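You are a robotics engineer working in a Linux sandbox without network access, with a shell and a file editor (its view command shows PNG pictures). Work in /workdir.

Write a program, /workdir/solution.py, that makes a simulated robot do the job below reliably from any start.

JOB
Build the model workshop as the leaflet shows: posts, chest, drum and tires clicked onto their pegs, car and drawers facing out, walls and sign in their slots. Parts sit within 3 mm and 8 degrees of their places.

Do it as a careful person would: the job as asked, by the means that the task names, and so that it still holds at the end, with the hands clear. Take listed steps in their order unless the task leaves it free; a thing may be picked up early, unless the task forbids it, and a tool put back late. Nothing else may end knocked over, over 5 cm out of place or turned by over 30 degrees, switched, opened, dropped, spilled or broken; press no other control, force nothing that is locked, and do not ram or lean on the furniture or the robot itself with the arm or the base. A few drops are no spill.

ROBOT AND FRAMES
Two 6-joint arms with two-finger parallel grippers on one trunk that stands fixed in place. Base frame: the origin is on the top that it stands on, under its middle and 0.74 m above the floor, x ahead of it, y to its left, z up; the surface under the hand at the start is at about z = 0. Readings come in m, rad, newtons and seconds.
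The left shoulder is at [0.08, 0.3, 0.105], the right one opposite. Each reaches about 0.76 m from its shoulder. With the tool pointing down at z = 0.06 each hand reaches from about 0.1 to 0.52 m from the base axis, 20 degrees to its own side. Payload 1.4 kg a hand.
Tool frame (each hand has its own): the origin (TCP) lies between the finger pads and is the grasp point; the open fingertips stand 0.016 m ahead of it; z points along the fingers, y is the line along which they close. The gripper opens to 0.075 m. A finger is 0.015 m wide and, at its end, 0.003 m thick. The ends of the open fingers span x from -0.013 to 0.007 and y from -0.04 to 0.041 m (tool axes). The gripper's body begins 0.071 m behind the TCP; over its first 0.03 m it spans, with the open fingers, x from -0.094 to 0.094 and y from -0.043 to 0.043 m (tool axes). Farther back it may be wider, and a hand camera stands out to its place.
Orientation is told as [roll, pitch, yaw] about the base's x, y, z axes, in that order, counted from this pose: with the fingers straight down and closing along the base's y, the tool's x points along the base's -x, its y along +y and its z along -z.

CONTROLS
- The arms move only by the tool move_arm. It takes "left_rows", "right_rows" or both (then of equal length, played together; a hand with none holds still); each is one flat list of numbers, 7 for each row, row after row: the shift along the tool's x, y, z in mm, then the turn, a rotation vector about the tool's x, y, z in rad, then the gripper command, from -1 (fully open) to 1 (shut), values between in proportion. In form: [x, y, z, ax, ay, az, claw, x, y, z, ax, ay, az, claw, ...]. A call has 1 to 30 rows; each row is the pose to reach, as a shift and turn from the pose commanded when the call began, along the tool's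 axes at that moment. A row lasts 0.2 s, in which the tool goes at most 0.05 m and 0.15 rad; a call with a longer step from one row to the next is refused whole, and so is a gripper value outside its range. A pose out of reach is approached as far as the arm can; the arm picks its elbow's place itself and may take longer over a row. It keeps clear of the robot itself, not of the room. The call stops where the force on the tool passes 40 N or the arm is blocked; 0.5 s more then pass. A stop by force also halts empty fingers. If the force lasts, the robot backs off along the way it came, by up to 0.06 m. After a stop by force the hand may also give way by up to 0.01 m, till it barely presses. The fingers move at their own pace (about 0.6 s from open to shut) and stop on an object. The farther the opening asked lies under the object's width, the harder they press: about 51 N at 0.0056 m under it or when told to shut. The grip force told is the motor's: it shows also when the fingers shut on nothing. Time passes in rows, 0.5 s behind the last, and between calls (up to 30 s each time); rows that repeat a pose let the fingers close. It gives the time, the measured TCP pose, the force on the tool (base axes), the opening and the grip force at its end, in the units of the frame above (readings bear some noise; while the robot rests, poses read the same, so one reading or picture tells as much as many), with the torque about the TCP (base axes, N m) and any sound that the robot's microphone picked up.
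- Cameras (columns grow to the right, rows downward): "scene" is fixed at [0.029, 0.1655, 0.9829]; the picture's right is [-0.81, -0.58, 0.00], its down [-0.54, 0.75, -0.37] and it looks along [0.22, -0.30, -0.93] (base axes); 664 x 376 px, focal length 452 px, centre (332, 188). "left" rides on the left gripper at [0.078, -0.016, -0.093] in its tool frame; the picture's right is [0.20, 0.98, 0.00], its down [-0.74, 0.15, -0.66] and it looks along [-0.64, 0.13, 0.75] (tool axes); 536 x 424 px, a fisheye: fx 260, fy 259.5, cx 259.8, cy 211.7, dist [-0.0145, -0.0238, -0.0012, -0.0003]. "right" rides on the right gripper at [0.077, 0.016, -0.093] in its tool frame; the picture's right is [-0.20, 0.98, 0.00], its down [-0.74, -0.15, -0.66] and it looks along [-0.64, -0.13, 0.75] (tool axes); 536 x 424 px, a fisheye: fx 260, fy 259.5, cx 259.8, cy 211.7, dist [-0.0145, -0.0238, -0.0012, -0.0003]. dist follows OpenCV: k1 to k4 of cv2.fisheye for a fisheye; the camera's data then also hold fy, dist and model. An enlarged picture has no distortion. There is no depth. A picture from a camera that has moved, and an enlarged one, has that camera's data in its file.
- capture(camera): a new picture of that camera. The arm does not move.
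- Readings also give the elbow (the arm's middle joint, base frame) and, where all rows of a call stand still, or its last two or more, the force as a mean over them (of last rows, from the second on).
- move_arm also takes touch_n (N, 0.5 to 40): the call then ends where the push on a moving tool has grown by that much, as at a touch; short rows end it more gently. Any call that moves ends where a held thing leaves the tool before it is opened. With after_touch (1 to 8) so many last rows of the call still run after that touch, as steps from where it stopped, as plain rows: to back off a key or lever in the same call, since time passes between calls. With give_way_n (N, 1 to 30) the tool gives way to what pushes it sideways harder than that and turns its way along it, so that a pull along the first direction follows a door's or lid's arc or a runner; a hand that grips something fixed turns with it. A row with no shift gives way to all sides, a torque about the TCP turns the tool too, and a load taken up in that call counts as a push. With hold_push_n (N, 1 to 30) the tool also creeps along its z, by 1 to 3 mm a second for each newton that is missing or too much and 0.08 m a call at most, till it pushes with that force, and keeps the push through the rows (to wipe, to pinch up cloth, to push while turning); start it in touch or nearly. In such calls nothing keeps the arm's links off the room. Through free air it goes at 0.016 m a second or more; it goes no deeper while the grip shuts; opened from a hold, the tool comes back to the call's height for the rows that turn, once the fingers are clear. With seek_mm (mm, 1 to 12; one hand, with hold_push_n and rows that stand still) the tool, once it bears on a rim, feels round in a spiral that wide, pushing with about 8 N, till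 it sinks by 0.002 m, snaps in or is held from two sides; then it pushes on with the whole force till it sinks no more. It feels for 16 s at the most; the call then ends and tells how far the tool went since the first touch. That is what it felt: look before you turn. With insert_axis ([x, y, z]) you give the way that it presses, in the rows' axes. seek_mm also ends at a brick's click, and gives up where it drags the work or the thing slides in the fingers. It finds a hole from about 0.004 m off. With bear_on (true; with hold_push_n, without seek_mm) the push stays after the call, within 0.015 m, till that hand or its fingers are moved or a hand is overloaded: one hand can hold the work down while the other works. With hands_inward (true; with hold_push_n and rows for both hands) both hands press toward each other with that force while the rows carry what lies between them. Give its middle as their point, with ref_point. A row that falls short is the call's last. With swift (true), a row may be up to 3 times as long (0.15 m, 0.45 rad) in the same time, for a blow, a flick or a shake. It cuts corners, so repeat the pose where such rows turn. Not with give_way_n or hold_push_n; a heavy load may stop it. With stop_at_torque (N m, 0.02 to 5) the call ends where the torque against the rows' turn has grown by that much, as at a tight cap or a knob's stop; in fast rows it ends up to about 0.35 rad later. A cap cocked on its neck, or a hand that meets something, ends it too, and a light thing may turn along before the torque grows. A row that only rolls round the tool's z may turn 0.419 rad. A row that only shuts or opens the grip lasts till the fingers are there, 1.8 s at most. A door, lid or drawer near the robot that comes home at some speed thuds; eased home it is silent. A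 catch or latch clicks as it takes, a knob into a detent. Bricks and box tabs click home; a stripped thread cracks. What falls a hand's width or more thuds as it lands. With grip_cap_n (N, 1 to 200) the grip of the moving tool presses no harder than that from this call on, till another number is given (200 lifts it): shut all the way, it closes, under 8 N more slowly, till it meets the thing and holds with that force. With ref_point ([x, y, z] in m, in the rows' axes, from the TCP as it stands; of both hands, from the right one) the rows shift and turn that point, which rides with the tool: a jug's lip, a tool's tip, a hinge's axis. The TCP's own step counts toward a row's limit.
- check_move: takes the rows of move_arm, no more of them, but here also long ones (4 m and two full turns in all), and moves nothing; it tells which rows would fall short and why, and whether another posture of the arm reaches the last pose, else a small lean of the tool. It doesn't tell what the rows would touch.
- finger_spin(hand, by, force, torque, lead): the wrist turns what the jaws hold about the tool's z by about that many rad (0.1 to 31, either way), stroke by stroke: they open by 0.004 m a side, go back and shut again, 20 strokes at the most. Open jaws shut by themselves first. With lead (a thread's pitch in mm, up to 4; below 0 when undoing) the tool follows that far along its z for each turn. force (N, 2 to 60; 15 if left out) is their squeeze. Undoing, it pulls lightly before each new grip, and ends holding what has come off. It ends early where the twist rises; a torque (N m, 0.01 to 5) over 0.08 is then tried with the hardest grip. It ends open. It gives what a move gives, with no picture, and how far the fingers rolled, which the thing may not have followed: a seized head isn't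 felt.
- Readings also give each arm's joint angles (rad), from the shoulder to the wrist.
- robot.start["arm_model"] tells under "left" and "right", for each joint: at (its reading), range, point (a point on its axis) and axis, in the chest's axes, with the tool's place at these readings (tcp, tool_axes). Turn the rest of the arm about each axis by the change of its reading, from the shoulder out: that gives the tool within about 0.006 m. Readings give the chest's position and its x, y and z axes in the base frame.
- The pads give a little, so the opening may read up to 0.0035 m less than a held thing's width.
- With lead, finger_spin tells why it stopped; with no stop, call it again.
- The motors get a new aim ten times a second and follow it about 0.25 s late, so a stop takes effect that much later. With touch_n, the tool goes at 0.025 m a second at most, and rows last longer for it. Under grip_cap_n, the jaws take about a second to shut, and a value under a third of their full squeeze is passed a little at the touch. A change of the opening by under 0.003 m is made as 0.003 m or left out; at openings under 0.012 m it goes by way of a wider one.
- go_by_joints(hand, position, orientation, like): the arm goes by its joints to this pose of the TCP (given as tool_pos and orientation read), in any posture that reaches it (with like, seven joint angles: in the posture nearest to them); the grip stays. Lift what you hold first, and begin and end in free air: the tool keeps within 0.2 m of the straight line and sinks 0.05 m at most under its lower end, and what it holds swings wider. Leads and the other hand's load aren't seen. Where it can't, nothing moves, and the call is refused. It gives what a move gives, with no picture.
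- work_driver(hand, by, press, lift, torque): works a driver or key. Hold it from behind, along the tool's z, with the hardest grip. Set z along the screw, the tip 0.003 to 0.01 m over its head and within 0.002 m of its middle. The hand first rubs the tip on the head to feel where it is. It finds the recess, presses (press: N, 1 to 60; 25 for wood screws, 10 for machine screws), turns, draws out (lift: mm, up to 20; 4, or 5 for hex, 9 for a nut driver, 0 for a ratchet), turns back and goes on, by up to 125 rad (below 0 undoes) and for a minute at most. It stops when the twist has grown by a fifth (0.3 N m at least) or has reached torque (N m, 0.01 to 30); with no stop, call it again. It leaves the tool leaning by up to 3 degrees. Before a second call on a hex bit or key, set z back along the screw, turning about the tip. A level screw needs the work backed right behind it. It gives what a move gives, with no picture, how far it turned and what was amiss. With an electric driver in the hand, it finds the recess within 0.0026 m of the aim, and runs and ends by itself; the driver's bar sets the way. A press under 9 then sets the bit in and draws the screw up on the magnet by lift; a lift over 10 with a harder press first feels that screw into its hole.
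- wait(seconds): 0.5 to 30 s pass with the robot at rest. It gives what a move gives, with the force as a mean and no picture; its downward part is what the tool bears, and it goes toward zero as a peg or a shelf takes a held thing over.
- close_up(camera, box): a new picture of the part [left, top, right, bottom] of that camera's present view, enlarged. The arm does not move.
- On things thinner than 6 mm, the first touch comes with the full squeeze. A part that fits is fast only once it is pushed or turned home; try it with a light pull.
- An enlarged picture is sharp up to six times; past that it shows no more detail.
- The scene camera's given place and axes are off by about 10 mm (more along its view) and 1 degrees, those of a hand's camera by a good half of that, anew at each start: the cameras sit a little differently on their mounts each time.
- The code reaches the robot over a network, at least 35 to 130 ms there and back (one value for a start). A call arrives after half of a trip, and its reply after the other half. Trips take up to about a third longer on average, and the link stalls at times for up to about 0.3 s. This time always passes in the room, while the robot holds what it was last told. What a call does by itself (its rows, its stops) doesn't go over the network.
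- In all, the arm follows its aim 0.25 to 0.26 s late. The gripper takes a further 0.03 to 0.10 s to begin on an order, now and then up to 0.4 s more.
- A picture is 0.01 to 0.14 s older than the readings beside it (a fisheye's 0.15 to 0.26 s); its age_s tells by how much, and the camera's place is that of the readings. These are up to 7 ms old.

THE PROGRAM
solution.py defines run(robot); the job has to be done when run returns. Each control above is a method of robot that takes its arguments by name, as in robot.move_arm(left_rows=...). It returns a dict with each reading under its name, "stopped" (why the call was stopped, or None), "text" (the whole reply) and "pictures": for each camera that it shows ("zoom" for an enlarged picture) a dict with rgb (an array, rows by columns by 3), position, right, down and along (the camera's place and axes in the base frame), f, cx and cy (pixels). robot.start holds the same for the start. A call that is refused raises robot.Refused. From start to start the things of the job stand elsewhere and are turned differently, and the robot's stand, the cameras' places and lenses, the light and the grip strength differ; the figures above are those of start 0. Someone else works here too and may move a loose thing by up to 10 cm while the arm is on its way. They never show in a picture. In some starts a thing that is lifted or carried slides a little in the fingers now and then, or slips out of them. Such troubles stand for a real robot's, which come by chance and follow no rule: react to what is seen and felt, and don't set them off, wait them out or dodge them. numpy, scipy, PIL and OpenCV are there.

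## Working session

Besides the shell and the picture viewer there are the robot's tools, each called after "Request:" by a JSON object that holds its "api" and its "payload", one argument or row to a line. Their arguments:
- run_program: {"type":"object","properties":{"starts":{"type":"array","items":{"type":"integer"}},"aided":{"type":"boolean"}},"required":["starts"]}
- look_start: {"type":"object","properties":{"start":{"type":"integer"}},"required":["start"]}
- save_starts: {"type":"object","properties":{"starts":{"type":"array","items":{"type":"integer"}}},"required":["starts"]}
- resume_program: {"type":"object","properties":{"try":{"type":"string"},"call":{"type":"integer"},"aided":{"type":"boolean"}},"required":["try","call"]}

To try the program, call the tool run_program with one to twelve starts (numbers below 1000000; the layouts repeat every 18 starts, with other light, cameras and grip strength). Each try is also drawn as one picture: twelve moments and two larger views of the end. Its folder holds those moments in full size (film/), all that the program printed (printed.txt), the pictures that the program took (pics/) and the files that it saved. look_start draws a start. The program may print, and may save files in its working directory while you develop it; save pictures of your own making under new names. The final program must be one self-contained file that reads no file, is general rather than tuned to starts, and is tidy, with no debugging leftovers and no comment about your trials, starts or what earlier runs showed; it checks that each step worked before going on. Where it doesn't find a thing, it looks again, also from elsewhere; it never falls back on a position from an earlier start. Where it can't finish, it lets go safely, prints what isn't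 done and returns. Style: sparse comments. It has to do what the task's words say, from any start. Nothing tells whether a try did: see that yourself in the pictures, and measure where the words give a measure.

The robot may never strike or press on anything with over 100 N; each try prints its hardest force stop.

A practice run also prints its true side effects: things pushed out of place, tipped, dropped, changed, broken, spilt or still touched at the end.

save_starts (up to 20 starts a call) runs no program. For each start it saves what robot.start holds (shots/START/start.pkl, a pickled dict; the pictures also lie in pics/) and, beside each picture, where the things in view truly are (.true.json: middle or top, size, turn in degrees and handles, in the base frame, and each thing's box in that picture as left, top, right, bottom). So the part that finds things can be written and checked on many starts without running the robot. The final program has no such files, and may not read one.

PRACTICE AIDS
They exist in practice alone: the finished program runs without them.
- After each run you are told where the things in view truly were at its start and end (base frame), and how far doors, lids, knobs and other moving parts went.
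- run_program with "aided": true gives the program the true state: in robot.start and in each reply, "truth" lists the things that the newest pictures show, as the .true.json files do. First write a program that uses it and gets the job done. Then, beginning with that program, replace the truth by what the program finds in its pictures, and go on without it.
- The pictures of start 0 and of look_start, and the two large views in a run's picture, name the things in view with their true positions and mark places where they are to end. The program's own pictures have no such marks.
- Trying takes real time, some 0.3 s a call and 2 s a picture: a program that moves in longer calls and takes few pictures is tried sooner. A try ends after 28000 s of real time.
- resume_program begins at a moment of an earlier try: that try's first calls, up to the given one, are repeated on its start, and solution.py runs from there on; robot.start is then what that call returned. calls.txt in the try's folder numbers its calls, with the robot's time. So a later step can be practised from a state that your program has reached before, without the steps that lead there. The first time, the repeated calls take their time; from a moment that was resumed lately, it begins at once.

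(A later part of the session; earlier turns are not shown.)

```bash
cd /workdir && cat src/e_motion.py src/f_calib.py
```

```text
# ---------------------------------------------------------------- moving and looking

def camera_pose(picture):
    U, _, V = np.linalg.svd(np.array([picture["right"], picture["down"], picture["along"]]).T)
    return pose(U @ V, picture["position"])


class Arm:
    """One arm. Its poses are true ones: the readings, corrected by the calibration."""

    def __init__(self, cell, hand):
        self.cell, self.robot, self.hand = cell, cell.robot, hand
        self.offsets, self.drift, self.gains = np.zeros(6), np.eye(4), np.ones(3)
        self.opening, self.held, self.index = OPEN, None, None
        self.read(self.robot.start)
        picture = self.robot.start["pictures"][hand]
        self.mount = self.given_mount = inv(self.reading) @ camera_pose(picture)
        self.lens, self.home = View(picture, np.eye(4)), self.q

    def read(self, reply):
        roll, pitch, yaw = reply[self.hand + "_orientation"]
        self.reading = pose(about(2, yaw) @ about(1, pitch) @ about(0, roll) @ DOWN, reply[self.hand + "_tool_pos"])
        self.width = reply[self.hand + "_width"]
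        self.force = np.array(reply[self.hand + "_contact_force"])

    @property
    def q(self):
        return inverse(self.hand, self.reading) + self.offsets

    @property
    def T(self):
        return self.forward(self.q)

    def chain(self, Q):
        T, joints = chain(self.hand, Q)
        return self.drift @ T, apply(self.drift, joints)

    def forward(self, Q):
        return self.chain(Q)[0]

    def inverse(self, T):
        return inverse(self.hand, inv(self.drift) @ T)

    def room(self, Q):
        """How far the joints stay from their limits."""
        return np.minimum(Q - self.offsets - Q_LOW, Q_HIGH - Q + self.offsets).min(-1)

    def gaps(self, Q, opening=None, load=None, blocks=None):
        """The least distance of the arm, and of the load's points (tool frame), from what is in the way."""
        balls = hand_balls(self.hand, self.opening if opening is None else opening)
        if load is not None:
            balls = np.vstack([balls, np.c_[load, np.zeros(len(load))]])
        T, joints = self.chain(Q)
        links, radii = arm_balls(joints)
        P = np.concatenate([apply_all(T, balls[:, :3]), links], 1)
        blocks = self.cell.blocks(self) if blocks is None else blocks
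        tips = np.r_[balls[:, 2] > 0, np.zeros(len(radii))]
        return least_gap(P, np.r_[balls[:, 3], radii], blocks, TABLE - 8 * MM * tips)

    def load(self):
        return None if self.held is None else apply(self.held.local, self.held.kind.skin)

    def blocks(self, q=None, opening=None):
        """This arm as it stands in the other's way."""
        T, joints = self.chain(self.q if q is None else q)
        half, s = (opening or self.opening) / 2 / MM, side(self.hand)
        out = [Block(*extents, T) for extents in (
            ((-28, 7), half + 9, (-13, 16)), ((-60, 7), half + 20, (-42, -13)), ((-94, 7), half + 23, (-66, -42)),
            ((-96, 8), 46, (-200, -62)), ((8, 105), (-2 * s, 35 * s), (-131, -90)))]
        for a, b, half in zip(joints, joints[1:], (45, 60, 40, 40)):
            out.append(Block(half, half, (-35, norm(b - a) / MM + 35), pose(swing(EZ, b - a), a)))
        return out

    def play(self, poses, **options):
        """One call through these true poses."""
        claw = float(np.clip(1 - 2 * self.opening / OPEN, -1, 1))
        told = forward(self.hand, self.inverse(np.array(poses)) - self.offsets)
        rows = [[*(D[:3, 3] / MM), *rotvec(D[:3, :3]), claw] for D in inv(self.reading) @ told]
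        return self.call(rows, **options)

    def call(self, rows, **options):
        reply = self.robot.move_arm(**{self.hand + "_rows": [float(v) for v in np.ravel(rows)]}, **options)
        self.cell.hear(reply)
        return reply

    def follow(self, path):
        """Goes along joint waypoints, easing in and out of each call."""
        Q = np.vstack([between(a, b, 0.01)[1:] for a, b in zip(path, path[1:])])
        while len(Q):
            Q = np.vstack([between(self.q, Q[0], 0.01), Q[1:]])
            T = self.forward(Q)
            turns = np.arccos(np.clip(((T[1:, :3, :3] * T[:-1, :3, :3]).sum((1, 2)) - 1) / 2, -1, 1))
            cost = np.maximum.reduce([norm(np.diff(T[:, :3, 3], axis=0)) / 0.035, turns / 0.12,
                                      np.abs(np.diff(Q, axis=0)).max(1) / 0.13])
            s = np.r_[0, np.cumsum(cost + 1e-9)]
            last = np.searchsorted(s, 23, "right") - 1
            n = int(s[last]) + 3
            speed = np.minimum(np.minimum(np.arange(1, n + 1), np.arange(n, 0, -1)), 2.5)
            at = np.cumsum(speed) / speed.sum() * s[last]
            rows = np.stack([np.interp(at, s, column) for column in Q.T], 1)
            reply = self.play(self.forward(np.vstack([rows, rows[-1]])))
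            if reply["stopped"] or norm(self.T[:3, 3] - T[last, :3, 3]) > 0.02:
                raise Trouble(f"the {self.hand} arm was held up on its way")
            Q = Q[last + 1:]

    def travel(self, q, margin=0.018):
        blocks, load = self.cell.blocks(self), self.load()
        path = route(self.q, q, lambda Q: self.gaps(Q, load=load, blocks=blocks), margin, self.cell.rng)
        if path is None:
            raise Trouble(f"no free way for the {self.hand} arm")
        self.follow(path)

    def slide(self, T, step=0.012, rest=1, **options):
        """Goes straight to the pose."""
        start = self.T
        d = delta(start, T)
        n = int(min(max(norm(d[:3]) / step, norm(d[3:]) / 0.08), 26)) + 1
        reply = self.play([nudge(start, d * min(k / n, 1)) for k in range(1, n + rest + 1)], **options)
        if reply["stopped"] and not options:
            raise Trouble(f"the {self.hand} hand ran into something")
        return reply

    def settle(self, T, point=(0, 0, 0), tolerance=0.5 * MM, tries=4):
        """Corrects the pose till it is right at a point of the tool's frame."""
        for _ in range(tries):
            now = self.T
            if norm(apply(now, point) - apply(T, point)) < tolerance and norm(delta(now, T)[3:]) < 8 * tolerance:
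                return
            self.slide(T)

    def grip(self, opening, rows=4):
        self.opening = opening
        return self.play([self.T] * rows)

    def view(self, points=None, least=90):
        """A new picture from the hand, enlarged on these points."""
        if points is None:
            picture = self.robot.capture(camera=self.hand)["pictures"][self.hand]
        else:
            uv = self.lens.project(apply(inv(self.T @ self.mount), points))
            lo, hi = np.clip(uv.min(0), 0, self.lens.size), np.clip(uv.max(0), 0, self.lens.size)
            half = np.clip((hi - lo).max(), least, 330) / 2
            middle = np.clip((lo + hi) / 2, half + [35, 0], self.lens.size - half - [50, 0])
            frame = [int(round(v)) for v in np.r_[middle - half, middle + half]]
            picture = self.robot.close_up(camera=self.hand, box=frame)["pictures"]["zoom"]
        q = inverse(self.hand, camera_pose(picture) @ inv(self.given_mount))
        view = View(picture, self.forward(q + self.offsets) @ self.mount, self.gains)
        view.arm, view.q, view.width = self, q, self.width
        return view

    def vantages(self, target, distance, cost, count=1, margin=0.025, owner=None, blocks=None):
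        """Joint angles from which the camera has a free view of the target, cheapest first.

        cost takes the camera poses and the joint angles."""
        rng, n = self.cell.rng, 5000
        R = about(2, rng.uniform(-np.pi, np.pi, n)) @ about(1, rng.uniform(-0.7, 0.6, n))
        R = R @ about(0, rng.uniform(-0.7, 0.7, n)) @ DOWN
        up = rng.uniform(0.15, 0.5, n)
        sight = np.c_[np.zeros(n), -np.sin(up), np.cos(up)] * rng.uniform(*distance, (n, 1))
        T = pose(R, target - (R @ apply(self.mount, sight)[..., None])[..., 0])
        Q = self.inverse(T)
        ok = self.room(Q) > 0.03
        Q, eyes = Q[ok], T[ok] @ self.mount
        order = np.argsort(cost(eyes, Q))
        blocks = self.cell.blocks(self) if blocks is None else blocks
        screens = [b for b in blocks if b.owner != "unknown" and b.gap(target) > 2 * MM
                   and (owner is None or b.owner is not owner)]
        found = []
        for batch in np.array_split(order, len(order) // 60 + 1):
            if len(found) >= count or not len(batch):
                break
            line = target + (eyes[batch, None, :3, 3] - target) * np.linspace(0.04, 0.8, 40)[:, None]
            clear = least_gap(line, np.zeros(40), screens, -1) > 3 * MM
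            found += list(Q[batch][clear & (self.gaps(Q[batch], load=self.load(), blocks=blocks) > margin)])
        return np.array(found[:count]).reshape(-1, 6)

    def effort(self, Q):
        return np.abs(Q - self.q).max(-1)


# ---------------------------------------------------------------- calibration

SLAB_TOP = 0.0185
PLAY = np.array([0.08, 0.07, 0.07, 0.17, 0.15, 0.1]) * DEG


def flatten(view, middle, half, z, pixel):
    """Where the cells of a square grid on the level z lie in the picture, and which of them it shows."""
    steps = (np.arange(2 * int(half / pixel) + 1) - int(half / pixel)) * pixel
    x, y = np.meshgrid(middle[0] + steps, middle[1] + steps)
    P = np.stack([x, y, np.full_like(x, z)], -1)
    uv = view.project(P)
    return P, uv, view.shows(uv) & ((P - view.eye) @ view.T[:3, 2] > 0.02)


def slab_guesses(view):
    """Poses of the pale rectangles of the slab's size that stand out most."""
    pixel = 4 * MM
    P, uv, shown = flatten(view, (0.3, 0), 0.42, SLAB_TOP, pixel)
    pale = np.sqrt(view.read("smooth", uv).min(-1))
    pale = np.where(shown, pale, np.median(pale[shown])).astype(np.float32)
    x, y = np.meshgrid(*[np.arange(-42, 43) * pixel] * 2)
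    found = []
    for yaw in np.arange(0, 180, 5) * DEG:
        edge = np.maximum(np.abs(x * np.cos(yaw) + y * np.sin(yaw)) - 0.12, np.abs(y * np.cos(yaw) - x * np.sin(yaw)) - 0.08)
        inner, outer = edge < 0, (edge > 0) & (edge < 0.02)
        contrast = cv2.filter2D(pale, -1, np.float32(inner / inner.sum() - outer / outer.sum()))
        for i, j in np.argwhere(contrast == cv2.dilate(contrast, np.ones((25, 25), np.uint8))):
            found.append((contrast[i, j], yaw, P[i, j]))
    kept = []
    for _, yaw, p in sorted(found, key=lambda f: -f[0]):
        if len(kept) < 3 and all(norm(p - other) > 0.06 for _, other in kept):
            kept.append((yaw, p))
    return [pose(about(2, yaw + flip), p) for yaw, p in kept for flip in (0, np.pi)]


def twists(arm, Q, point):
    """How a frame at the point, riding on the tool, moves with each joint."""
    D = (arm.forward(Q[..., None, :] + 1e-6 * np.eye(6)) @ inv(arm.forward(Q))[..., None, :, :] - np.eye(4)) / 1e-6
    turns = np.stack([D[..., 2, 1], D[..., 0, 2], D[..., 1, 0]], -1)
    return np.swapaxes(np.concatenate([(D @ np.r_[point, 1])[..., :3], turns], -1), -1, -2)


class Calibration:
    """Each arm's joint offsets, camera mount and drift, from sightings of the slab and of the fingers."""

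    PRIOR = np.tile(np.r_[np.array([1.2, 0.7, 0.7, 3, 2.5, 2.5]) * DEG, [5 * MM] * 3, [0.5 * DEG] * 3,
                          [0.03] * 3, np.array([0.6, 0.5, 0.1]) * DEG], 2)

    def __init__(self, arms):
        self.arms, self.sights, self.fingers, self.moves = arms, [], [], []
        self.x, self.slab = np.zeros(36), None

    def add_slab(self, view, found):
        J = twists(view.arm, view.q, found.T[:3, 3]) * PLAY
        weight = inv(np.linalg.cholesky(found.cov + J @ J.T + spread(0.15, 0.05)))
        self.sights.append((view.arm, view.q, inv(view.T) @ found.T, weight))
        best = self.solve(self.moves)
        if best[0] > 25 + 8 * len(self.sights):
            for k in set(range(1, len(self.sights))) - set(self.moves):
                other = self.solve(self.moves + [k])
                best = min(best, (other[0] + 30, *other[1:]), key=lambda s: s[0])
        self.adopt(*best)

    def add_fingers(self, arm, mount):
        self.fingers.append((arm, mount))
        self.adopt(*self.solve(self.moves))

    def part(self, x, arm):
        x = x[18 * HANDS.index(arm.hand):]
        return x[:6], nudge(arm.given_mount, x[6:12]), nudge(np.eye(4), x[12:18])

    def solve(self, moves):
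        """`moves` lists the sightings before which the slab was moved."""
        epochs = np.searchsorted(sorted(moves), np.arange(len(self.sights)), "right")

        def tool(x, arm, q):
            offsets, _, drift = self.part(x, arm)
            return drift @ forward(arm.hand, q + offsets)

        def seen(x, k):
            arm, q, X, _ = self.sights[k]
            return tool(x, arm, q) @ self.part(x, arm)[1] @ X

        firsts = [seen(self.x, k) for k in [0] + sorted(moves)]
        firsts = [pose(about(2, heading(T[:, 0])), (*T[:2, 3], SLAB_TOP)) for T in firsts]

        def misses(x):
            slabs = x[36:].reshape(-1, 6)
            out = [x[:36] / self.PRIOR, (slabs[:, 2:5] / [0.7 * MM, 0.25 * DEG, 0.25 * DEG]).ravel()]
            for arm in self.arms:
                off = (tool(x, arm, arm.home) - forward(arm.hand, arm.home))[:3, 3]
                out.append(off / [2.5 * MM, 2.5 * MM, 1.5 * MM])
            for k, e in enumerate(epochs):
                out.append(self.sights[k][3] @ delta(nudge(firsts[e], slabs[e]), seen(x, k)))
            for arm, mount in self.fingers:
                off = delta(np.eye(4), mount @ inv(self.part(x, arm)[1]))
                out.append(off / np.repeat([0.25 * MM, 0.4 * DEG], 3))
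            return np.concatenate(out)

        s = least_squares(misses, np.r_[self.x, np.zeros(6 * len(firsts))], x_scale=0.01, ftol=1e-3, max_nfev=12)
        last = np.r_[:36, len(s.x) - 6:len(s.x)]
        return 2 * s.cost, moves, s.x[:36], nudge(firsts[-1], s.x[-6:]), inv(s.jac.T @ s.jac)[np.ix_(last, last)]

    def adopt(self, misfit, moves, x, slab, cov):
        self.misfit, self.moves, self.x, self.slab, self.cov = misfit, moves, x, slab, cov
        for arm in self.arms:
            arm.offsets, arm.mount, arm.drift = self.part(x, arm)

    def doubt(self, arm, Q):
        """The covariance of the slab's pose as it would be seen from these joint angles."""
        T = arm.forward(Q)
        R, lever = T[:, :3, :3], self.slab[:3, 3] - (T @ arm.mount)[:, :3, 3]
        J = np.zeros((len(Q), 6, 42))
        k = 18 * HANDS.index(arm.hand)
        J[:, :, k:k + 6] = twists(arm, Q, self.slab[:3, 3])
        J[:, :3, k + 6:k + 9] = J[:, 3:, k + 9:k + 12] = R
        J[:, :3, k + 9:k + 12] = np.cross(R, lever[..., None], axis=1)
        J[:, :, k + 12:k + 18] = np.eye(6)
        J[:, :3, k + 15:k + 18] = np.cross(np.eye(3), self.slab[:3, 3]).T
        J[:, :, 36:] = -np.eye(6)
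        return J @ self.cov @ np.swapaxes(J, 1, 2) + spread(0.6, 0.17)
```

```bash
cd /workdir && cat src/g_cell.py src/h_plan.py src/z_debug.py exp/x1.py
```

```text
# ---------------------------------------------------------------- the table and what is on it

PARK = np.array([-0.5, -0.5, 1.85, 1.35, 1.57, 0])
STANDS = [Block(46, 46, (0, 55)), Block((-300, 32), 32, (0, 1200))]
STANDS += [Block((10, 110), (y - 48, y + 48), (0, 130)) for y in (-300, 300)]
PEGS = np.array([(-81, 2), (5, 2), (82, 0), (52, -44), (52, 48), (72, 48)]) * MM
FINGER_SHAPE = Shape([Solid(FINGER[FINGER[:, 2] >= -8 * MM] / MM), Solid(FINGER[FINGER[:, 2] <= -8 * MM] / MM)])
BODY_SHAPE = Shape([box((-96, 8), 64, (-90, -58))])


def hand_screens(view, grow=1.5 * MM):
    """The parts of its own hand that hide things from the view."""
    T, out = view.T @ inv(view.arm.mount), shift(0, view.width / 2, 0)
    return [(FINGER_SHAPE, T @ out, grow), (FINGER_SHAPE, T @ MIRROR @ out, grow), (BODY_SHAPE, T, grow)]


def furniture(W):
    """The rack, the leaflet stands and the other kit's mat, which stand together; W is the long wall's place."""
    leaflet, backs = W @ shift(0.146, 0, 0) @ turn(EY * 29 * DEG), W @ shift(0.152, 0, 0) @ turn(EY * 8 * DEG)
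    return [Block(71, (-158, 23), (0, 16), W), Block((0, 200), (-620, -188), (0, 310), leaflet),
            Block((0, 200), (-172, 700), (0, 275), backs), Block((0, 200), (-1100, -630), (0, 275), backs),
            Block((-170, 150), (72, 700), (0, 42), W)]


class Thing:
    """A part. It lies on the table, or rides on its parent: the slab or an arm."""

    def __init__(self, kind, T):
        self.kind, self.local, self.parent, self.seat = kind, T, None, None

    @property
    def T(self):
        return self.local if self.parent is None else self.parent.T @ self.local

    def put(self, T, parent=None):
        self.parent, self.local = parent, T if parent is None else inv(parent.T) @ T

    @property
    def middle(self):
        return apply(self.T, self.kind.shape.centre)

    def blocks(self, T=None):
        T = self.T if T is None else T
        return [Block(*b.extents, T, self) for b in self.kind.blocks]


class Cell:
    def __init__(self, robot):
        self.robot, self.rng = robot, np.random.default_rng(1)
        self.arms = [Arm(self, hand) for hand in HANDS]
        self.calibration = Calibration(self.arms)
        self.things = []
        self.fixed = [Block(1000, 1000, (0, 85), owner="unknown"), Block((470, 1000), 1000, (0, 280), owner="unknown")]

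    def hear(self, reply):
        for arm in self.arms:
            arm.read(reply)

    def other(self, arm):
        return self.arms[arm is self.arms[0]]

    def blocks(self, arm):
        out = STANDS + self.fixed + self.other(arm).blocks()
        return out + [b for t in self.things if t is not arm.held for b in t.blocks()]

    def free_spots(self, thing, blocks, count=12):
        """Resting poses at well-spread free places on the table and the slab."""
        kind, size = thing.kind, min(thing.kind.shape.radius, 0.05)
        if kind in (LONG_WALL, SIDE_WALL):
            return []
        P = np.array(list(itertools.product(np.arange(0.16, 0.48, 0.01), np.arange(-0.42, 0.25, 0.01), [0])))
        P[:, 2] = self.level(P, size)
        on_slab = apply(inv(self.slab.T), P)[:, :2]
        P[(np.abs(on_slab) < np.array([0.104, 0.066]) - size).all(1) & (size < 0.03)
          & (cdist(on_slab, PEGS).min(1) > size + 4 * MM), 2] = SLAB_TOP
        P = P[np.isfinite(P[:, 2])]
        room = np.min([np.where(b.hi[2] > P[:, 2] + 3 * MM, b.gap(P + 0.01 * EZ), 1) for b in blocks], 0) - size
        P, merit = P[room > 0.012], np.minimum(room[room > 0.012], 0.07)
        rests = [R for R in kind.rests if R is UPRIGHT or R[2] @ thing.T[2, :3] > 0.9 or thing.T[2, 2] < -0.5]
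        poses = [np.zeros((0, 4, 4))]
        for _ in range(min(count, len(P))):
            p = P[merit.argmax()]
            merit = np.minimum(merit, 0.5 * norm(P - p))
            for R in rests if p[2] < SLAB_TOP else [UPRIGHT]:
                T = kind.resting(about(2, np.arange(0, 360, 15) * DEG) @ R, p, p[2])
                higher = [b for b in blocks if b.hi[2] > p[2] + 3 * MM]
                poses.append(T[least_gap(apply_all(T, kind.skin), np.zeros(len(kind.skin)), higher, -1) > 0.012])
        return np.concatenate(poses)

    def park(self, arm):
        if np.abs(arm.q - PARK - arm.offsets).max() > 0.1:
            arm.travel(PARK + arm.offsets)

    def rise(self):
        for arm in self.arms:
            arm.slide(nudge(arm.T, np.array([-0.01, 0, 0.03, 0, -0.05, 0])))
            arm.slide(nudge(arm.T, np.array([-0.04, 0, 0.04, 0, -0.2, 0])))

    def seek_slab(self, arm, view):
        screens = hand_screens(view, 5 * MM)
        fits = [fit(SLAB.shape, T, spread((12, 12, 10), 3), [view], screens, (30, 20, 10, 5, 3)) for T in slab_guesses(view)]
        return max(fits, key=lambda f: f.share * (f.count > 100))

    def sight_slab(self, arm):
        """Adds the slab, as seen from where the arm is, to the calibration."""
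        known = self.calibration.slab
        view = arm.view(None if known is None else apply(known, SLAB.shape.points))
        found = Fit(None)
        if known is not None:
            doubt = self.calibration.doubt(arm, arm.q[None])[0] + spread(3, 0.5)
            found = fit(SLAB.shape, known, doubt, [view], hand_screens(view, 5 * MM), (30, 15, 5, 3))
        if found.share < 0.7:
            view = view if known is None else arm.view()
            found = self.seek_slab(arm, view)
        if found.share < 0.7 or found.count < 100:
            return False
        self.calibration.add_slab(view, found)
        return True

    def calibrate(self, arm, count):
        """Looks at the slab from the poses that tell most about the arm."""
        self.park(self.other(arm))
        cal, seen = self.calibration, 0
        for attempt in range(count + 8):
            if cal.slab is None:
                middle = np.array([0.3, 0.02, 0]) + min(attempt, 2) * self.rng.uniform(-0.04, 0.04, 3) * [1, 1, 0]
                Q = arm.vantages(middle, (0.25, 0.32), lambda E, Q: self.rng.random(len(Q)) * attempt * 0.1 + norm(E[:, :2, 3] - middle[:2]))
            else:
                def cost(E, Q):
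                    low = unit(E[:, :3, 3] - cal.slab[:3, 3])[:, 2] < 0.6
                    return 0.8 * arm.effort(Q) + 20 * low - np.linalg.slogdet(cal.doubt(arm, Q))[1] + 20 * (arm.effort(Q) < 0.3)
                Q = arm.vantages(cal.slab[:3, 3], (0.17, 0.33), cost)
            if len(Q):
                arm.travel(Q[0])
                seen += self.sight_slab(arm)
            if seen == count:
                return
        if seen < 3:
            raise Trouble("the slab was not found")


# ---------------------------------------------------------------- planning grasps

CLEAR = 4.5 * MM
BACK_OFF = shift(0, 0, -0.05)
CARRY_COST = 2.0


class Move:
    """One carry: the part's pose and the grasp at both ends. It ends in the seat, at a free spot or in the other hand."""

    def __init__(self, arm, start, index, goal, end, cost, release=None):
        self.arm, self.start, self.index, self.goal, self.end, self.cost = arm, start, index, goal, end, cost
        self.release = index if release is None else release


def rise_of(kind, T):
    """How far a part is lifted straight up from these poses."""
    return np.maximum(0.045 - T[..., 2, 3] - (T[..., 2, :3] @ kind.shape.points.T).min(-1), kind.rise)


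def grasp_costs(arm, kind, poses, blocks, steep=0.5):
    """For each pose of a part and each of its grasps, how awkward it is to come down on it."""
    tools = poses[:, None, None] @ kind.grasps
    tilt = np.arccos(np.clip(-tools[..., 2, 2], -1, 1))
    roll = np.abs(np.arcsin(np.clip(tools[..., 2, 1], -1, 1)))
    cost = kind.costs + steep * (tilt / 0.8) ** 2 + (roll / 0.2) ** 2
    cost[(tilt > 1.1) | (roll > 0.3)] = np.inf
    rises = rise_of(kind, poses)
    for width in set(kind.widths):
        at = np.argwhere(np.isfinite(cost) & (kind.widths == width)[:, None])
        T = np.repeat(tools[tuple(at.T)][None], 3, 0)
        T[..., 2, 3] += np.outer([0, 0.4, 1], rises[at[:, 0]])
        Q = arm.inverse(T)
        room, gap = arm.room(Q).min(0), np.full(len(at), FAR)
        for level in Q:
            ok = np.flatnonzero((room > 0.03) & (gap > 2 * MM))
            for i in np.split(ok, range(500, len(ok), 500)) if len(ok) else ():
                gap[i] = np.minimum(gap[i], arm.gaps(level[i], width + 2 * CLEAR, blocks=blocks))
        extra = 2 * ramp(room, 0.16, 0.03) ** 2 + 3 * ramp(gap, 9 * MM, 2 * MM) ** 2
        cost[tuple(at.T)] += np.where((room > 0.03) & (gap > 2 * MM), extra, np.inf)
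    return cost


@functools.cache
def hands_apart(kind):
    """The gap between the hands, for each grasp of the left and each of the right."""
    G = kind.grasps[np.isfinite(kind.costs)]
    left, right = (hand_balls(hand, 0.025, 4) for hand in HANDS)
    P = apply_all(G, right[:, :3]).reshape(-1, 3)
    return np.array([((cdist(apply(g, left[:, :3]), P) - left[:, 3:]).min(0).reshape(len(G), -1) - right[:, 3]).min(1)
                     for g in G])


class Planner:
    """Finds the cheapest way to bring a part to its seat."""

    def __init__(self, cell, thing, seat, blocks):
        self.cell, self.arms, self.thing, self.kind, self.blocks = cell, cell.arms, thing, thing.kind, blocks
        self.seats = seat @ self.kind.turns
        self.puts = [grasp_costs(arm, self.kind, self.seats, blocks, 2.0) for arm in self.arms]

    def next_move(self, blocks_now=None):
        """With blocks_now, the part is only to be put where it can be reached later."""
        thing, kind = self.thing, self.kind
        if thing.parent in self.arms:
            self.starts, self.takes = thing.T[None], np.full((2, 1) + kind.costs.shape, np.inf)
            self.takes[self.arms.index(thing.parent), 0][thing.parent.index] = 0
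        else:
            self.starts = thing.T @ kind.turns
            self.takes = [grasp_costs(arm, kind, self.starts, blocks_now or self.blocks) for arm in self.arms]
        if np.min(self.takes) == np.inf:
            return None
        moves = [] if blocks_now else [self.cheapest(self.seats, self.puts, "seat")]
        for way in (self.by_spot, self.by_hand)[:1 if blocks_now else 2]:
            if all(m is None or m.cost > CARRY_COST + 0.5 for m in moves):
                moves.append(way())
        return min(filter(None, moves), key=lambda m: m.cost, default=None)

    def cheapest(self, goals, puts, end, leans=None):
        totals = np.array([t.min(0) + p.min(0) for t, p in zip(self.takes, puts)])
        a, i, j = np.unravel_index(totals.argmin(), totals.shape)
        if totals[a, i, j] == np.inf:
            return None
        arm, grasp = self.arms[a], self.kind.grasps[i, j]
        Q = arm.inverse(self.starts @ grasp)
        s = (self.takes[a][:, i, j] + 0.05 * arm.effort(Q)).argmin()
        g = (puts[a][:, i, j] + 0.05 * np.abs(arm.inverse(goals @ grasp) - Q[s]).max(1)).argmin()
        lean = 0 if leans is None else leans[a][g, i, j]
        return Move(arm, self.starts[s], (i, j), goals[g], end, totals[a, i, j], (i, (j + lean) % len(LEANS)))

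    def by_spot(self):
        """By way of free spots, where the part may be let go a little aslant, to drop onto its base."""
        spots = self.cell.free_spots(self.thing, self.blocks)
        if not len(spots):
            return None
        holds = [grasp_costs(arm, self.kind, spots, self.blocks) for arm in self.arms]
        slants = np.array([0, -1, 1, -2, 2, -3, 3] if self.kind.shape.radius < 0.03 else [0])
        eased = [np.array([np.roll(h, -k, 2) + 0.25 * k * k for k in slants]) for h in holds]
        leans, eased = [slants[e.argmin(0)] for e in eased], [e.min(0) for e in eased]
        to_go = np.full((len(spots), 1, 1), np.inf)
        for _ in range(3):
            onward = [h + np.minimum(p.min(0), (e + to_go).min(0)) for h, p, e in zip(holds, self.puts, eased)]
            to_go = CARRY_COST + np.min(onward, (0, 2, 3))[:, None, None]
        return self.cheapest(spots, [e + to_go for e in eased], "spot", leans)

    def by_hand(self):
        """From hand to hand, once or twice."""
        kind, rng, n = self.kind, self.cell.rng, 1500
        if kind not in (LONG_WALL, SIDE_WALL, SIGN):
            return None
        usable = np.isfinite(kind.costs)
        index, G = np.argwhere(usable), kind.grasps[usable]
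        R = about(1, rng.uniform(-0.9, 0.1, n)) @ about(0, rng.uniform(-0.6, 0.6, n)) @ about(2, rng.uniform(0, 6.3, n))
        air = pose(R, rng.uniform([0.25, -0.2, 0.08], [0.46, 0.15, 0.26], (n, 3)))
        air = air[least_gap(apply_all(air, kind.skin), np.zeros(len(kind.skin)), self.blocks, TABLE) > 0.02]
        rooms = [arm.room(arm.inverse(air[:, None] @ G)) for arm in self.arms]
        meets = np.float32(rooms[0].T > 0.12) @ np.float32(rooms[1] > 0.12)
        apart, hold = hands_apart(kind), 0.3 * kind.costs[usable]
        step = 1.5 * CARRY_COST + 4 * ramp(apart, 0.06, 0.025) ** 2 + 3 / (meets + 1) + hold + hold[:, None]
        step[(apart < 0.025) | (meets < 1)] = np.inf
        for _ in range(40):
            steps, puts = (step, step.T), [p.min(0)[usable] for p in self.puts]
            onward = [np.minimum(puts[a], (steps[a] + puts[1 - a]).min(1)) for a in (0, 1)]
            totals = np.array([self.takes[a].min(0)[usable][:, None] + steps[a] + onward[1 - a] for a in (0, 1)])
            a, g, h = np.unravel_index(totals.argmin(), totals.shape)
            if totals[a, g, h] == np.inf:
                return None
            pair = (h, g) if a else (g, h)
            room = np.minimum(rooms[0][:, pair[0]], rooms[1][:, pair[1]])
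            for k in np.argsort(-room)[:min(25, (room > 0.12).sum())]:
                if self.can_meet(air[k] @ G[list(pair)]):
                    start = self.starts[self.takes[a][(slice(None), *index[g])].argmin()]
                    return Move(self.arms[a], start, tuple(index[g]), air[k], "hand", totals[a, g, h], tuple(index[h]))
            step[pair] = np.inf
        return None

    def can_meet(self, tools):
        Q = [arm.inverse(np.array([T, T @ BACK_OFF])) for arm, T in zip(self.arms, tools)]
        return all(arm.room(q).min() > 0.05 and arm.gaps(q, 0.025, blocks=self.blocks + other.blocks(p[0], 0.025)).min() > 0.012
                   for arm, other, q, p in zip(self.arms, self.arms[::-1], Q, Q[::-1]))


# ---- debugging layer (development only)
import pickle as _pk, time as _tm, traceback as _tb
np.set_printoptions(precision=3, suppress=True, linewidth=200, legacy='1.25')
def dd(d): return np.r_[d[:3]*1000,d[3:]/DEG].round(2)
def _strip(r):
    r=dict(r);r['pictures']={k:{a:b for a,b in p.items() if a!='rgb'} for k,p in (r.get('pictures') or {}).items()};return r
class Rec:
    def __init__(s,robot):
        s._r=robot;s.start=robot.start;s.Refused=robot.Refused;s.n=0;s.clock=0;s.truth=robot.start.get('truth')
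        s._f=not isinstance(robot.__class__.__dict__.get('replay'),int);s._all=[];s._lines=[];s._put('start',{},robot.start)
    def _put(s,name,k,r):
        s._all.append((name,k,_strip(r)))
        if len(s._all)%100==0: s.save()
    def save(s):
        if s._f:
            with open('rec.pkl','wb') as f: _pk.dump(s._all,f)
            with open('log.txt','w') as f: f.write('\n'.join(s._lines)+'\n')
    def __getattr__(s,name):
        def f(**k):
            r=getattr(s._r,name)(**k);s.n+=1;s.clock=r.get('clock',s.clock);s._put(name,k,r);s.last=r
            if r.get('truth'): s.truth=r['truth']
            if r.get('stopped'): LOG('STOP',r['stopped'][:90])
            if 'sound' in r.get('text',''): LOG('SOUND',[l for l in r['text'].split('\n') if 'sound' in l])
            return r
        return f
REC=[None]
def LOG(*a):
    r=REC[0];t=' '.join([f'[{r.n} {r.clock:.0f}s]']+[str(x) for x in a]);r._lines.append(t)
    if not r._f: print(t)
def overlay(v,f=(),txt=None,sc=1):
    im=(np.clip(v.rgb,0,1)[:,:,::-1]*255).astype(np.uint8).copy()
    if sc!=1: im=cv2.resize(im,None,fx=sc,fy=sc,interpolation=cv2.INTER_CUBIC)
    for ff in (f if isinstance(f,(list,tuple)) else [f]):
      for c in ff.contours:
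        if c.view is v and hasattr(c,'backed'):
            for u,b in zip(v.project(apply(ff.T,c.local)),c.backed):
                cv2.circle(im,(int(u[0]*sc),int(u[1]*sc)),1,(0,255,0) if b>0.5 else (255,0,255),-1)
    if txt: cv2.putText(im,txt,(3,40),0,0.6,(255,255,0),2)
    return im

def truth(cell,name): return [t for t in cell.robot.start['truth'] if name in t['name']]
def tpose(t): return pose(about(2,t['yaw']*DEG),t['centre'])
def keep(views,name,v):
    views[name]=dict(n=REC[0].n,T=v.T,q=v.q,hand=v.arm.hand,width=v.width,mount=v.arm.mount);_pk.dump(views,open('views.pkl','wb'))
def run(robot):
    REC[0]=robot=Rec(robot);t0=_tm.time()
    cell=Cell(robot);cal=cell.calibration;left,right=cell.arms
    cell.rise()
    for arm in (right,left):
        cell.calibrate(arm,7);print(arm.hand,robot.clock,'misfit',round(cal.misfit),cal.moves,(arm.offsets/DEG).round(2),dd(delta(arm.given_mount,arm.mount)),cal.slab[:3,3],heading(cal.slab[:,0])/DEG)
    print(truth(cell,'slab'),_tm.time()-t0)
    W=tpose(truth(cell,'long')[0]);W[2,3]=0
    cell.fixed=[Block((140,600),(-650,300),(0,280),W),Block(115,(-100,10),(0,97),W),Block(125,(-160,10),(0,36),W),Block(1000,1000,(0,32),owner='unknown')]
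    V={}
    def around(arm,name,P,size,dist,n,el=0.75):
        seen=[]
        for k in range(n):
            def cost(E,Q):
                d=unit(E[:,:3,3]-P);c=0.03*arm.effort(Q)+3*np.maximum(el-d[:,2],0)
                return c-(np.min([norm(d-s) for s in seen],0) if seen else d[:,2])
            Q=arm.vantages(P,dist,cost,margin=0.012)
            if not len(Q): print('noview',name);return
            try: arm.travel(Q[0],0.012)
            except Trouble as e: print(e);continue
            v=arm.view(P+np.vstack([np.eye(3),-np.eye(3)])*size);seen.append(unit(v.eye-P));keep(V,f'{name}{k}',v)
    for arm in (left,right):
        cell.park(cell.other(arm))
        P=cal.slab[:3,3]
        Q=arm.vantages(P,(0.15,0.16),lambda E,Q:norm(forward(arm.hand,Q)[:,:3,3]-P-[0,0,0.05]),margin=0.01)
        arm.travel(Q[0],0.012)
        for w in (0.075,0.045,0.02):
            arm.grip(w);keep(V,f'fing{arm.hand}{int(w*1000)}',arm.view(apply(arm.T,[[0,-.06,-0.02],[0,.06,-0.02],[0,0,0.03]])))
        arm.grip(OPEN)
        around(arm,'slab'+arm.hand,P,0.12,(0.13,0.2),4)
        if arm is left:
            around(arm,'long',apply(W,[0,0,0.1]),0.13,(0.17,0.25),5,0.3)
            around(arm,'side',apply(W,[0,-0.09,0.1]),0.09,(0.13,0.2),5,0.3)
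            around(arm,'sign',np.array(truth(cell,'sign')[0]['centre'])+[0,0,0.015],0.12,(0.15,0.22),4,0.4)
        else:
            for nm,size,dist in (('tire',0.02,(0.12,0.15)),('post',0.03,(0.12,0.15)),('drum',0.02,(0.12,0.15)),('chest',0.03,(0.12,0.15)),('deck',0.07,(0.13,0.18)),('coupe',0.06,(0.13,0.18))):
                for t in truth(cell,nm)[:1]: around(arm,nm,np.array(t['centre']),size,dist,5,0.5)
    print(_tm.time()-t0,robot.clock)
```

```bash
cd /workdir && cat dev.py rep.py t17.py t18.py fake.py mont.py; ls v | head -80; ls runs/010_start0 runs/010_start0/pics | head -40
```

```text
import glob,pickle,time,sys
_src=''.join(open(f).read() for f in sorted(glob.glob('/workdir/src/[a-y]_*.py')))
open('/tmp/src.py','w').write(_src);exec(compile(_src,'/tmp/src.py','exec'))
np.set_printoptions(precision=3,suppress=True,linewidth=170,legacy='1.25')
from mont import mont
def load(d,img=True):
    L={p['name']:p for p in pickle.load(open(d+'/log.pkl','rb'))}
    if img:
        for n,p in L.items(): p['rgb']=cv2.imread(f'{d}/{n}.png')[:,:,::-1].copy()
    return L
def campose(p):
    U,_,V=np.linalg.svd(np.array([p['right'],p['down'],p['along']]).T);return pose(U@V,p['position'])
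def overlay(v,f,txt=None,sc=1):
    im=(np.clip(v.rgb,0,1)[:,:,::-1]*255).astype(np.uint8).copy()
    if sc!=1: im=cv2.resize(im,None,fx=sc,fy=sc,interpolation=cv2.INTER_CUBIC)
    for ff in (f if isinstance(f,list) else [f]):
      for c in ff.contours:
        if c.view is v:
            for u,b in zip(v.project(apply(ff.T,c.local)),c.backed):
                cv2.circle(im,(int(u[0]*sc),int(u[1]*sc)),1,(0,255,0) if b>0.5 else (255,0,255),-1)
    if txt: cv2.putText(im,txt,(3,20),0,0.7,(255,255,0),2)
    return im
def dd(d): return np.r_[d[:3]*1000,d[3:]/DEG].round(2)
FINGERBOX=Shape([Solid([(x,s*y,z) for x,y,z in [(8,37,17),(-14,37,17),(8,42,17),(-14,42,17),(8,37,-75),(8,62,-75),(-95,37,-75),(-95,62,-75)]]) for s in(-1,1)]+[box((-95,10),65,(-160,-68))])
def toolpose(st,h):
    r=st[h+'_orientation'];return pose(rot(EZ*r[2])@rot(EY*r[1])@rot(EX*r[0])@np.diag([-1.,1,-1]),st[h+'_tool_pos'])
from dev import *
def records(d):
    return pickle.load(open(d+'/rec.pkl','rb'))
import json
import functools
@functools.cache
def picmap(d):
    calls=[int(l.split()[0]) for l in open(d+'/calls.txt') if l.split()[-1] in('capture','close_up')]
    files=sorted((f for f in glob.glob(d+'/pics/*.png') if '/000_' not in f),key=lambda f:int(f.split('/')[-1].split('_')[0]))
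    if len(calls)!=len(files): print('pics',len(calls),len(files))
    return dict(zip(calls,files))
def picfile(d,n):
    f=picmap(d)[n];p=json.load(open(f[:-3]+'json'));p['rgb']=cv2.imread(f)[:,:,::-1].copy();return p
def withpics(d,n,r):
    r=dict(r);r['pictures']={k:dict(p,rgb=cv2.imread(picmap(d)[n] if n else f'{d}/pics/000_{k}.png')[:,:,::-1].copy()) for k,p in r['pictures'].items()};return r
class End(BaseException): pass
class Replay:
    class Refused(Exception): pass
    replay=1
    def __init__(s,d,stop=None): s.d=d;s.R=records(d);s.n=0;s.start=withpics(d,0,s.R[0][2]);s.stop=stop or len(s.R)-1
    def __getattr__(s,name):
        def f(**k):
            if s.n>=s.stop: raise End()
            s.n+=1;nm,k0,r=s.R[s.n]
            if nm!=name: print('DIVERGED at',s.n,nm,name);raise End()
            return withpics(s.d,s.n,r)
        return f
def saved(d):
    V={}
    for name,x in pickle.load(open(d+'/views.pkl','rb')).items():
        p=picfile(d,x['n']);v=View(p,x['T']);v.__dict__.update(q=x['q'],width=x['width'],hand=x['hand'],mount=x['mount'])
        v.arm=type('A',(),dict(mount=x['mount'],hand=x['hand']))
        V[name]=v
    return V
def calviews(st):
    V=saved(f'runs/010_start{st}');C,slab=pickle.load(open('cal4.pkl','rb'))[st]
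    for v in V.values():
        off,mount,dr=C[v.hand];v.T=dr@forward(v.hand,v.q+off)@mount;v.arm.mount=mount
    t=json.load(open(glob.glob(f'shots/{st}/pics/*scene*.true.json')[0]))['things']
    return V,slab,t
def bgr(v): return (np.clip(v.rgb,0,1)[:,:,::-1]*255).astype(np.uint8).copy()
def sheet(ims,cols,out='v/a.png',size=None):
    if size: ims=[cv2.resize(i,(size,int(size*i.shape[0]/i.shape[1])),interpolation=cv2.INTER_AREA) for i in ims]
    h=max(i.shape[0] for i in ims);w=max(i.shape[1] for i in ims);S=np.zeros((h*((len(ims)-1)//cols+1),w*cols,3),np.uint8)
    for k,i in enumerate(ims): S[k//cols*h:k//cols*h+i.shape[0],k%cols*w:k%cols*w+i.shape[1]]=i
    cv2.imwrite(out,S)
def ortho(v,F,xr,yr,res,grid=10):
    x,y=np.meshgrid(np.arange(*xr,res),np.arange(yr[1],yr[0],-res))
    uv=v.project(apply(F,np.stack([x,y,0*x],-1)*MM)).astype(np.float32)-0.5
    im=cv2.remap(bgr(v),uv,None,cv2.INTER_CUBIC)
    if grid:
      for g in range(-300,300,grid):
        if xr[0]<=g<xr[1]: k=int(round((g-xr[0])/res));im[::5,k]=(0,255,255);cv2.putText(im,str(g),(k+1,10),0,0.35,(255,255,0))
        if yr[0]<g<=yr[1]: k=int(round((yr[1]-g)/res));im[k,::5]=(0,255,255);cv2.putText(im,str(g),(0,k-1),0,0.35,(255,255,0))
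    return im
from refine import *
def fing(p,w):
    globals().update(p)
    line=np.array([(6.5,ya,-48),(6.5,yb,-28),(6.5,yc,-8),(xt,yt,16),(xt,y0,16),(xb,y0,16),(xc,y0,-13)])
    M=[]
    for s in(-1,1):
        P=(line*MM+[0,w/2,0])*[1,s,1]
        for a,b,o in zip(P,P[1:],((0,s,0),(0,s,0),(0,s,0),(0,0,1),(0,0,1),(-1,0,1))): M.append((a,b,unit(np.array(o,float)),unit(np.array([.6,0,-1])),'dark',1.0))
    return Shape([box(1,1,(-300,-299))],M)
p=dict(ya=21,yb=13.2,yc=5.5,xt=6,yt=2.2,xb=-4,xc=-27,y0=0);names=list(p);p0=np.array(list(p.values()))
G=[(st,h,[D[st][0][f'fing{h}{w}'] for w in(75,45,20)]) for st in D for h in HANDS]
Ts=[]
for st,h,vs in G:
    for v in vs: v.T=v.arm.mount
    Ts.append(fit(fing(p,vs[0].width),np.eye(4),spread(3,0.6),vs[:1],[],(30,15,6,3)).T)
for it in range(5):
    n=len(names);N=n+36;H=np.zeros((N,N));g=np.zeros(N);H[:n,:n]=np.eye(n);g[:n]=p0-list(p.values());fits=[]
    for k,(st,h,vs) in enumerate(G):
        a=slice(n+6*k,n+6*k+6);I=inv(spread((0.7,0.7,5),(0.3,0.3,0.7)));H[a,a]+=I;g[a]-=I@delta(np.eye(4),Ts[k]);T=Ts[k]
        for v in vs:
            c=Contour(fing(p,v.width),T,v,[],4.0);c.scan(5);goal,sure=c.peaks(np.zeros(len(c.uv)),2.5);c.backed=sure*ramp(abs(goal),2.2,1.2)
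            w=0.1*sure/(1+(goal/2)**2)**2;J=np.zeros((len(goal),N));J[:,a]=c.slopes(T)
            for j,nm in enumerate(names):
                A,B=fing({**p,nm:p[nm]+.05},v.width).edges(v.eye)[:2];L=near_on(A,B,c.local);J[:,j]=((v.project(apply(T,L))-c.uv)*c.n).sum(1)/0.05
            H+=J.T@(J*w[:,None]);g+=J.T@(w*goal);fits.append((v,Fit(T,c.backed.mean(),contours=[c])))
    x=np.linalg.solve(H,g);p={k:p[k]+d for k,d in zip(names,x)};Ts=[nudge(T,x[n+6*k:n+6*k+6]) for k,T in enumerate(Ts)]
print({k:round(v,2) for k,v in p.items()},np.round([f.share for _,f in fits],2))
for (st,h,vs),T in zip(G,Ts):
    print(st,h,dd(delta(np.eye(4),T)),'width',vs[0].width)
    for v in vs: f=fit(fing(p,v.width),np.eye(4),spread(3,0.6),[v],[],(30,15,6,3));print('      ',dd(delta(T,f.T)),round(f.share,2),dd(np.sqrt(np.diag(f.cov))))
show(fits[:3]+fits[9:12],3,536)
from fake import *
import json
NAMES={'post':POST,'deck':DECK,'coupe':CAR,'chest':CHEST,'stack':TIRES,'drum':DRUM,'long':LONG_WALL,'notched':SIDE_WALL,'sign':SIGN,'slab':SLAB}
def world(st,rng):
    T={}
    for f in glob.glob(f'/workdir/shots/{st}/pics/*.true.json'):
        for x in json.load(open(f))['things']: T[x['name']+str(x['centre'])]=x
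    things=[]
    for x in T.values():
        k=[v for n,v in NAMES.items() if n in x['name']]
        if not k: continue
        k=k[0];R=about(2,x['yaw']*DEG)
        if k is CAR: R=R@about(2,np.pi/2)
        if k is SLAB: P=pose(R,x['centre'][:2]+[SLAB_TOP])
        elif k in(LONG_WALL,SIDE_WALL): P=pose(R,x['centre'][:2]+[0.0165])
        elif k is SIGN: P=pose(R,x['centre'][:2]+[x['foot_top_z'][0]])
        elif x['tilt']>45: P=k.resting(about(2,rng.uniform(0,6.3))@k.rests[1],x['centre'])
        else: P=k.resting(R,x['centre'])
        things.append(Thing(k,P))
    return things
if __name__=='__main__':
  f=Fake();c=Cell(f);c.level=lambda P,s:np.full(len(P),TABLE)
  for st in map(int,sys.argv[1:]):
    things=world(st%18,np.random.default_rng(st));c.slab=slab=[t for t in things if t.kind is SLAB][0]
    W=[t for t in things if t.kind is LONG_WALL][0].T.copy();W[2,3]=0;out=[];t0=time.time()
    for kind,S in STEPS:
        for n in range(5):
            best=None
            for t in [t for t in things if t.kind is kind and t.seat is None] if n==0 else [t]:
                blocks=STANDS+furniture(W)+[b for o in things if o is not t for b in o.blocks()]
                m=Planner(c,t,slab.T@S,blocks).next_move()
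                if m and(best is None or m.cost<best[0].cost): best=m,t
            if best is None:
                out.append(f'{kind.name}:FAIL')
                if t.kind is kind: t.put(slab.T@S);t.seat=S
                break
            m,t=best;t.put(m.goal)
            if n==0: out.append(f'{kind.name[:4]}({m.cost:.1f})')
            out[-1]+=m.arm.hand[0]+(f"{np.arccos(-(m.goal@kind.grasps[m.release])[2,2])/DEG:.0f}" if m.end=='seat' else '>' if m.end=='hand' else "'"*int(abs(wrap(m.release[1]-m.index[1],60)))+'^'*int(m.goal[2,3]>0.018))
            if m.end=='hand': o=c.other(m.arm);t.put(m.goal,o);o.index=m.release
            if m.end=='seat': t.seat=S;break
    print(st,' '.join(out),round(time.time()-t0),flush=True)
# kinematic stand-in for the robot: checks row limits and code paths, no pictures
from dev import *
S=pickle.load(open('shots/0/start.pkl','rb'))
class Fake:
    Refused=Exception;replay=1
    def __init__(s): s.start=S;s.T={h:toolpose(S,h) for h in HANDS};s.t=0
    def move_arm(s,**k):
        for h in HANDS:
            if h+'_rows' in k:
                R=np.reshape(k[h+'_rows'],(-1,7));assert len(R)<=30,len(R)
                P=[s.T[h]]+[s.T[h]@pose(rot(r[3:6]),r[:3]*MM) for r in R]
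                for a,b in zip(P,P[1:]): d=delta(a,b);assert norm(d[:3])<0.05 and norm(d[3:])<0.15,d
                s.T[h]=P[-1];s.t+=0.5+0.2*len(R)
        r=dict(S,clock=s.t)
        from scipy.spatial.transform import Rotation as Ro
        for h in HANDS: r[h+'_tool_pos']=s.T[h][:3,3];r[h+'_orientation']=Ro.from_matrix(s.T[h][:3,:3]@DOWN).as_euler('xyz')
        return r
if __name__=='__main__':
    f=Fake();c=Cell(f);print([a.q for a in c.arms]);c.rise();print([a.q for a in c.arms])
    for arm in c.arms:
        c.park(c.other(arm));print('park',f.t,c.other(arm).T[:3,3])
        for k in range(6):
            t0=time.time();Q=arm.vantages(np.array([0.3,0,0.02]),(0.17,0.33),lambda E,Q:c.rng.random(len(Q)));t1=time.time()
            arm.travel(Q[0]);print(Q[0],arm.T[:3,3],round(f.t,1),round(t1-t0,2),round(time.time()-t1,2))
    c.calibration.slab=shift(0.3,0,0.02);print(np.sqrt(np.diag(c.calibration.doubt(arm,Q)[0])))
import sys, cv2, numpy as np
def mont(files, cols, out, scale=1.0, label=True):
    import os
    if os.path.exists(out): os.remove(out)
    files=[f for f in files if not isinstance(f,str) or os.path.exists(f)]
    ims=[]
    for f in files:
        im=cv2.imread(f) if isinstance(f,str) else f
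        if scale!=1: im=cv2.resize(im,None,fx=scale,fy=scale,interpolation=cv2.INTER_AREA if scale<1 else cv2.INTER_CUBIC)
        if label and isinstance(f,str): cv2.putText(im,f.split('/')[-1][:-4],(3,14),0,0.5,(255,0,255),1)
        ims.append(im)
    h=max(i.shape[0] for i in ims); w=max(i.shape[1] for i in ims)
    rows=(len(ims)+cols-1)//cols
    M=np.zeros((rows*h,cols*w,3),np.uint8)
    for k,i in enumerate(ims):
        M[k//cols*h:k//cols*h+i.shape[0],k%cols*w:k%cols*w+i.shape[1]]=i
    cv2.imwrite(out,M)
if __name__=='__main__':
    mont(sys.argv[4:],int(sys.argv[2]),sys.argv[1],float(sys.argv[3]))
a.png
b.png
c.png
sc0.png
sc1.png
sc2.png
runs/010_start0:
calls.txt
film
film.png
pics
printed.txt
solution.py
views.pkl

runs/010_start0/pics:
000_left.json
000_left.png
000_right.json
000_right.png
000_scene.json
000_scene.png
009_right.json
009_right.png
013_zoom.json
013_zoom.png
016_zoom.json
016_zoom.png
020_zoom.json
020_zoom.png
023_zoom.json
023_zoom.png
025_zoom.json
025_zoom.png
028_zoom.json
028_zoom.png
032_zoom.json
032_zoom.png
036_zoom.json
036_zoom.png
039_zoom.json
039_zoom.png
043_zoom.json
043_zoom.png
046_zoom.json
046_zoom.png
```

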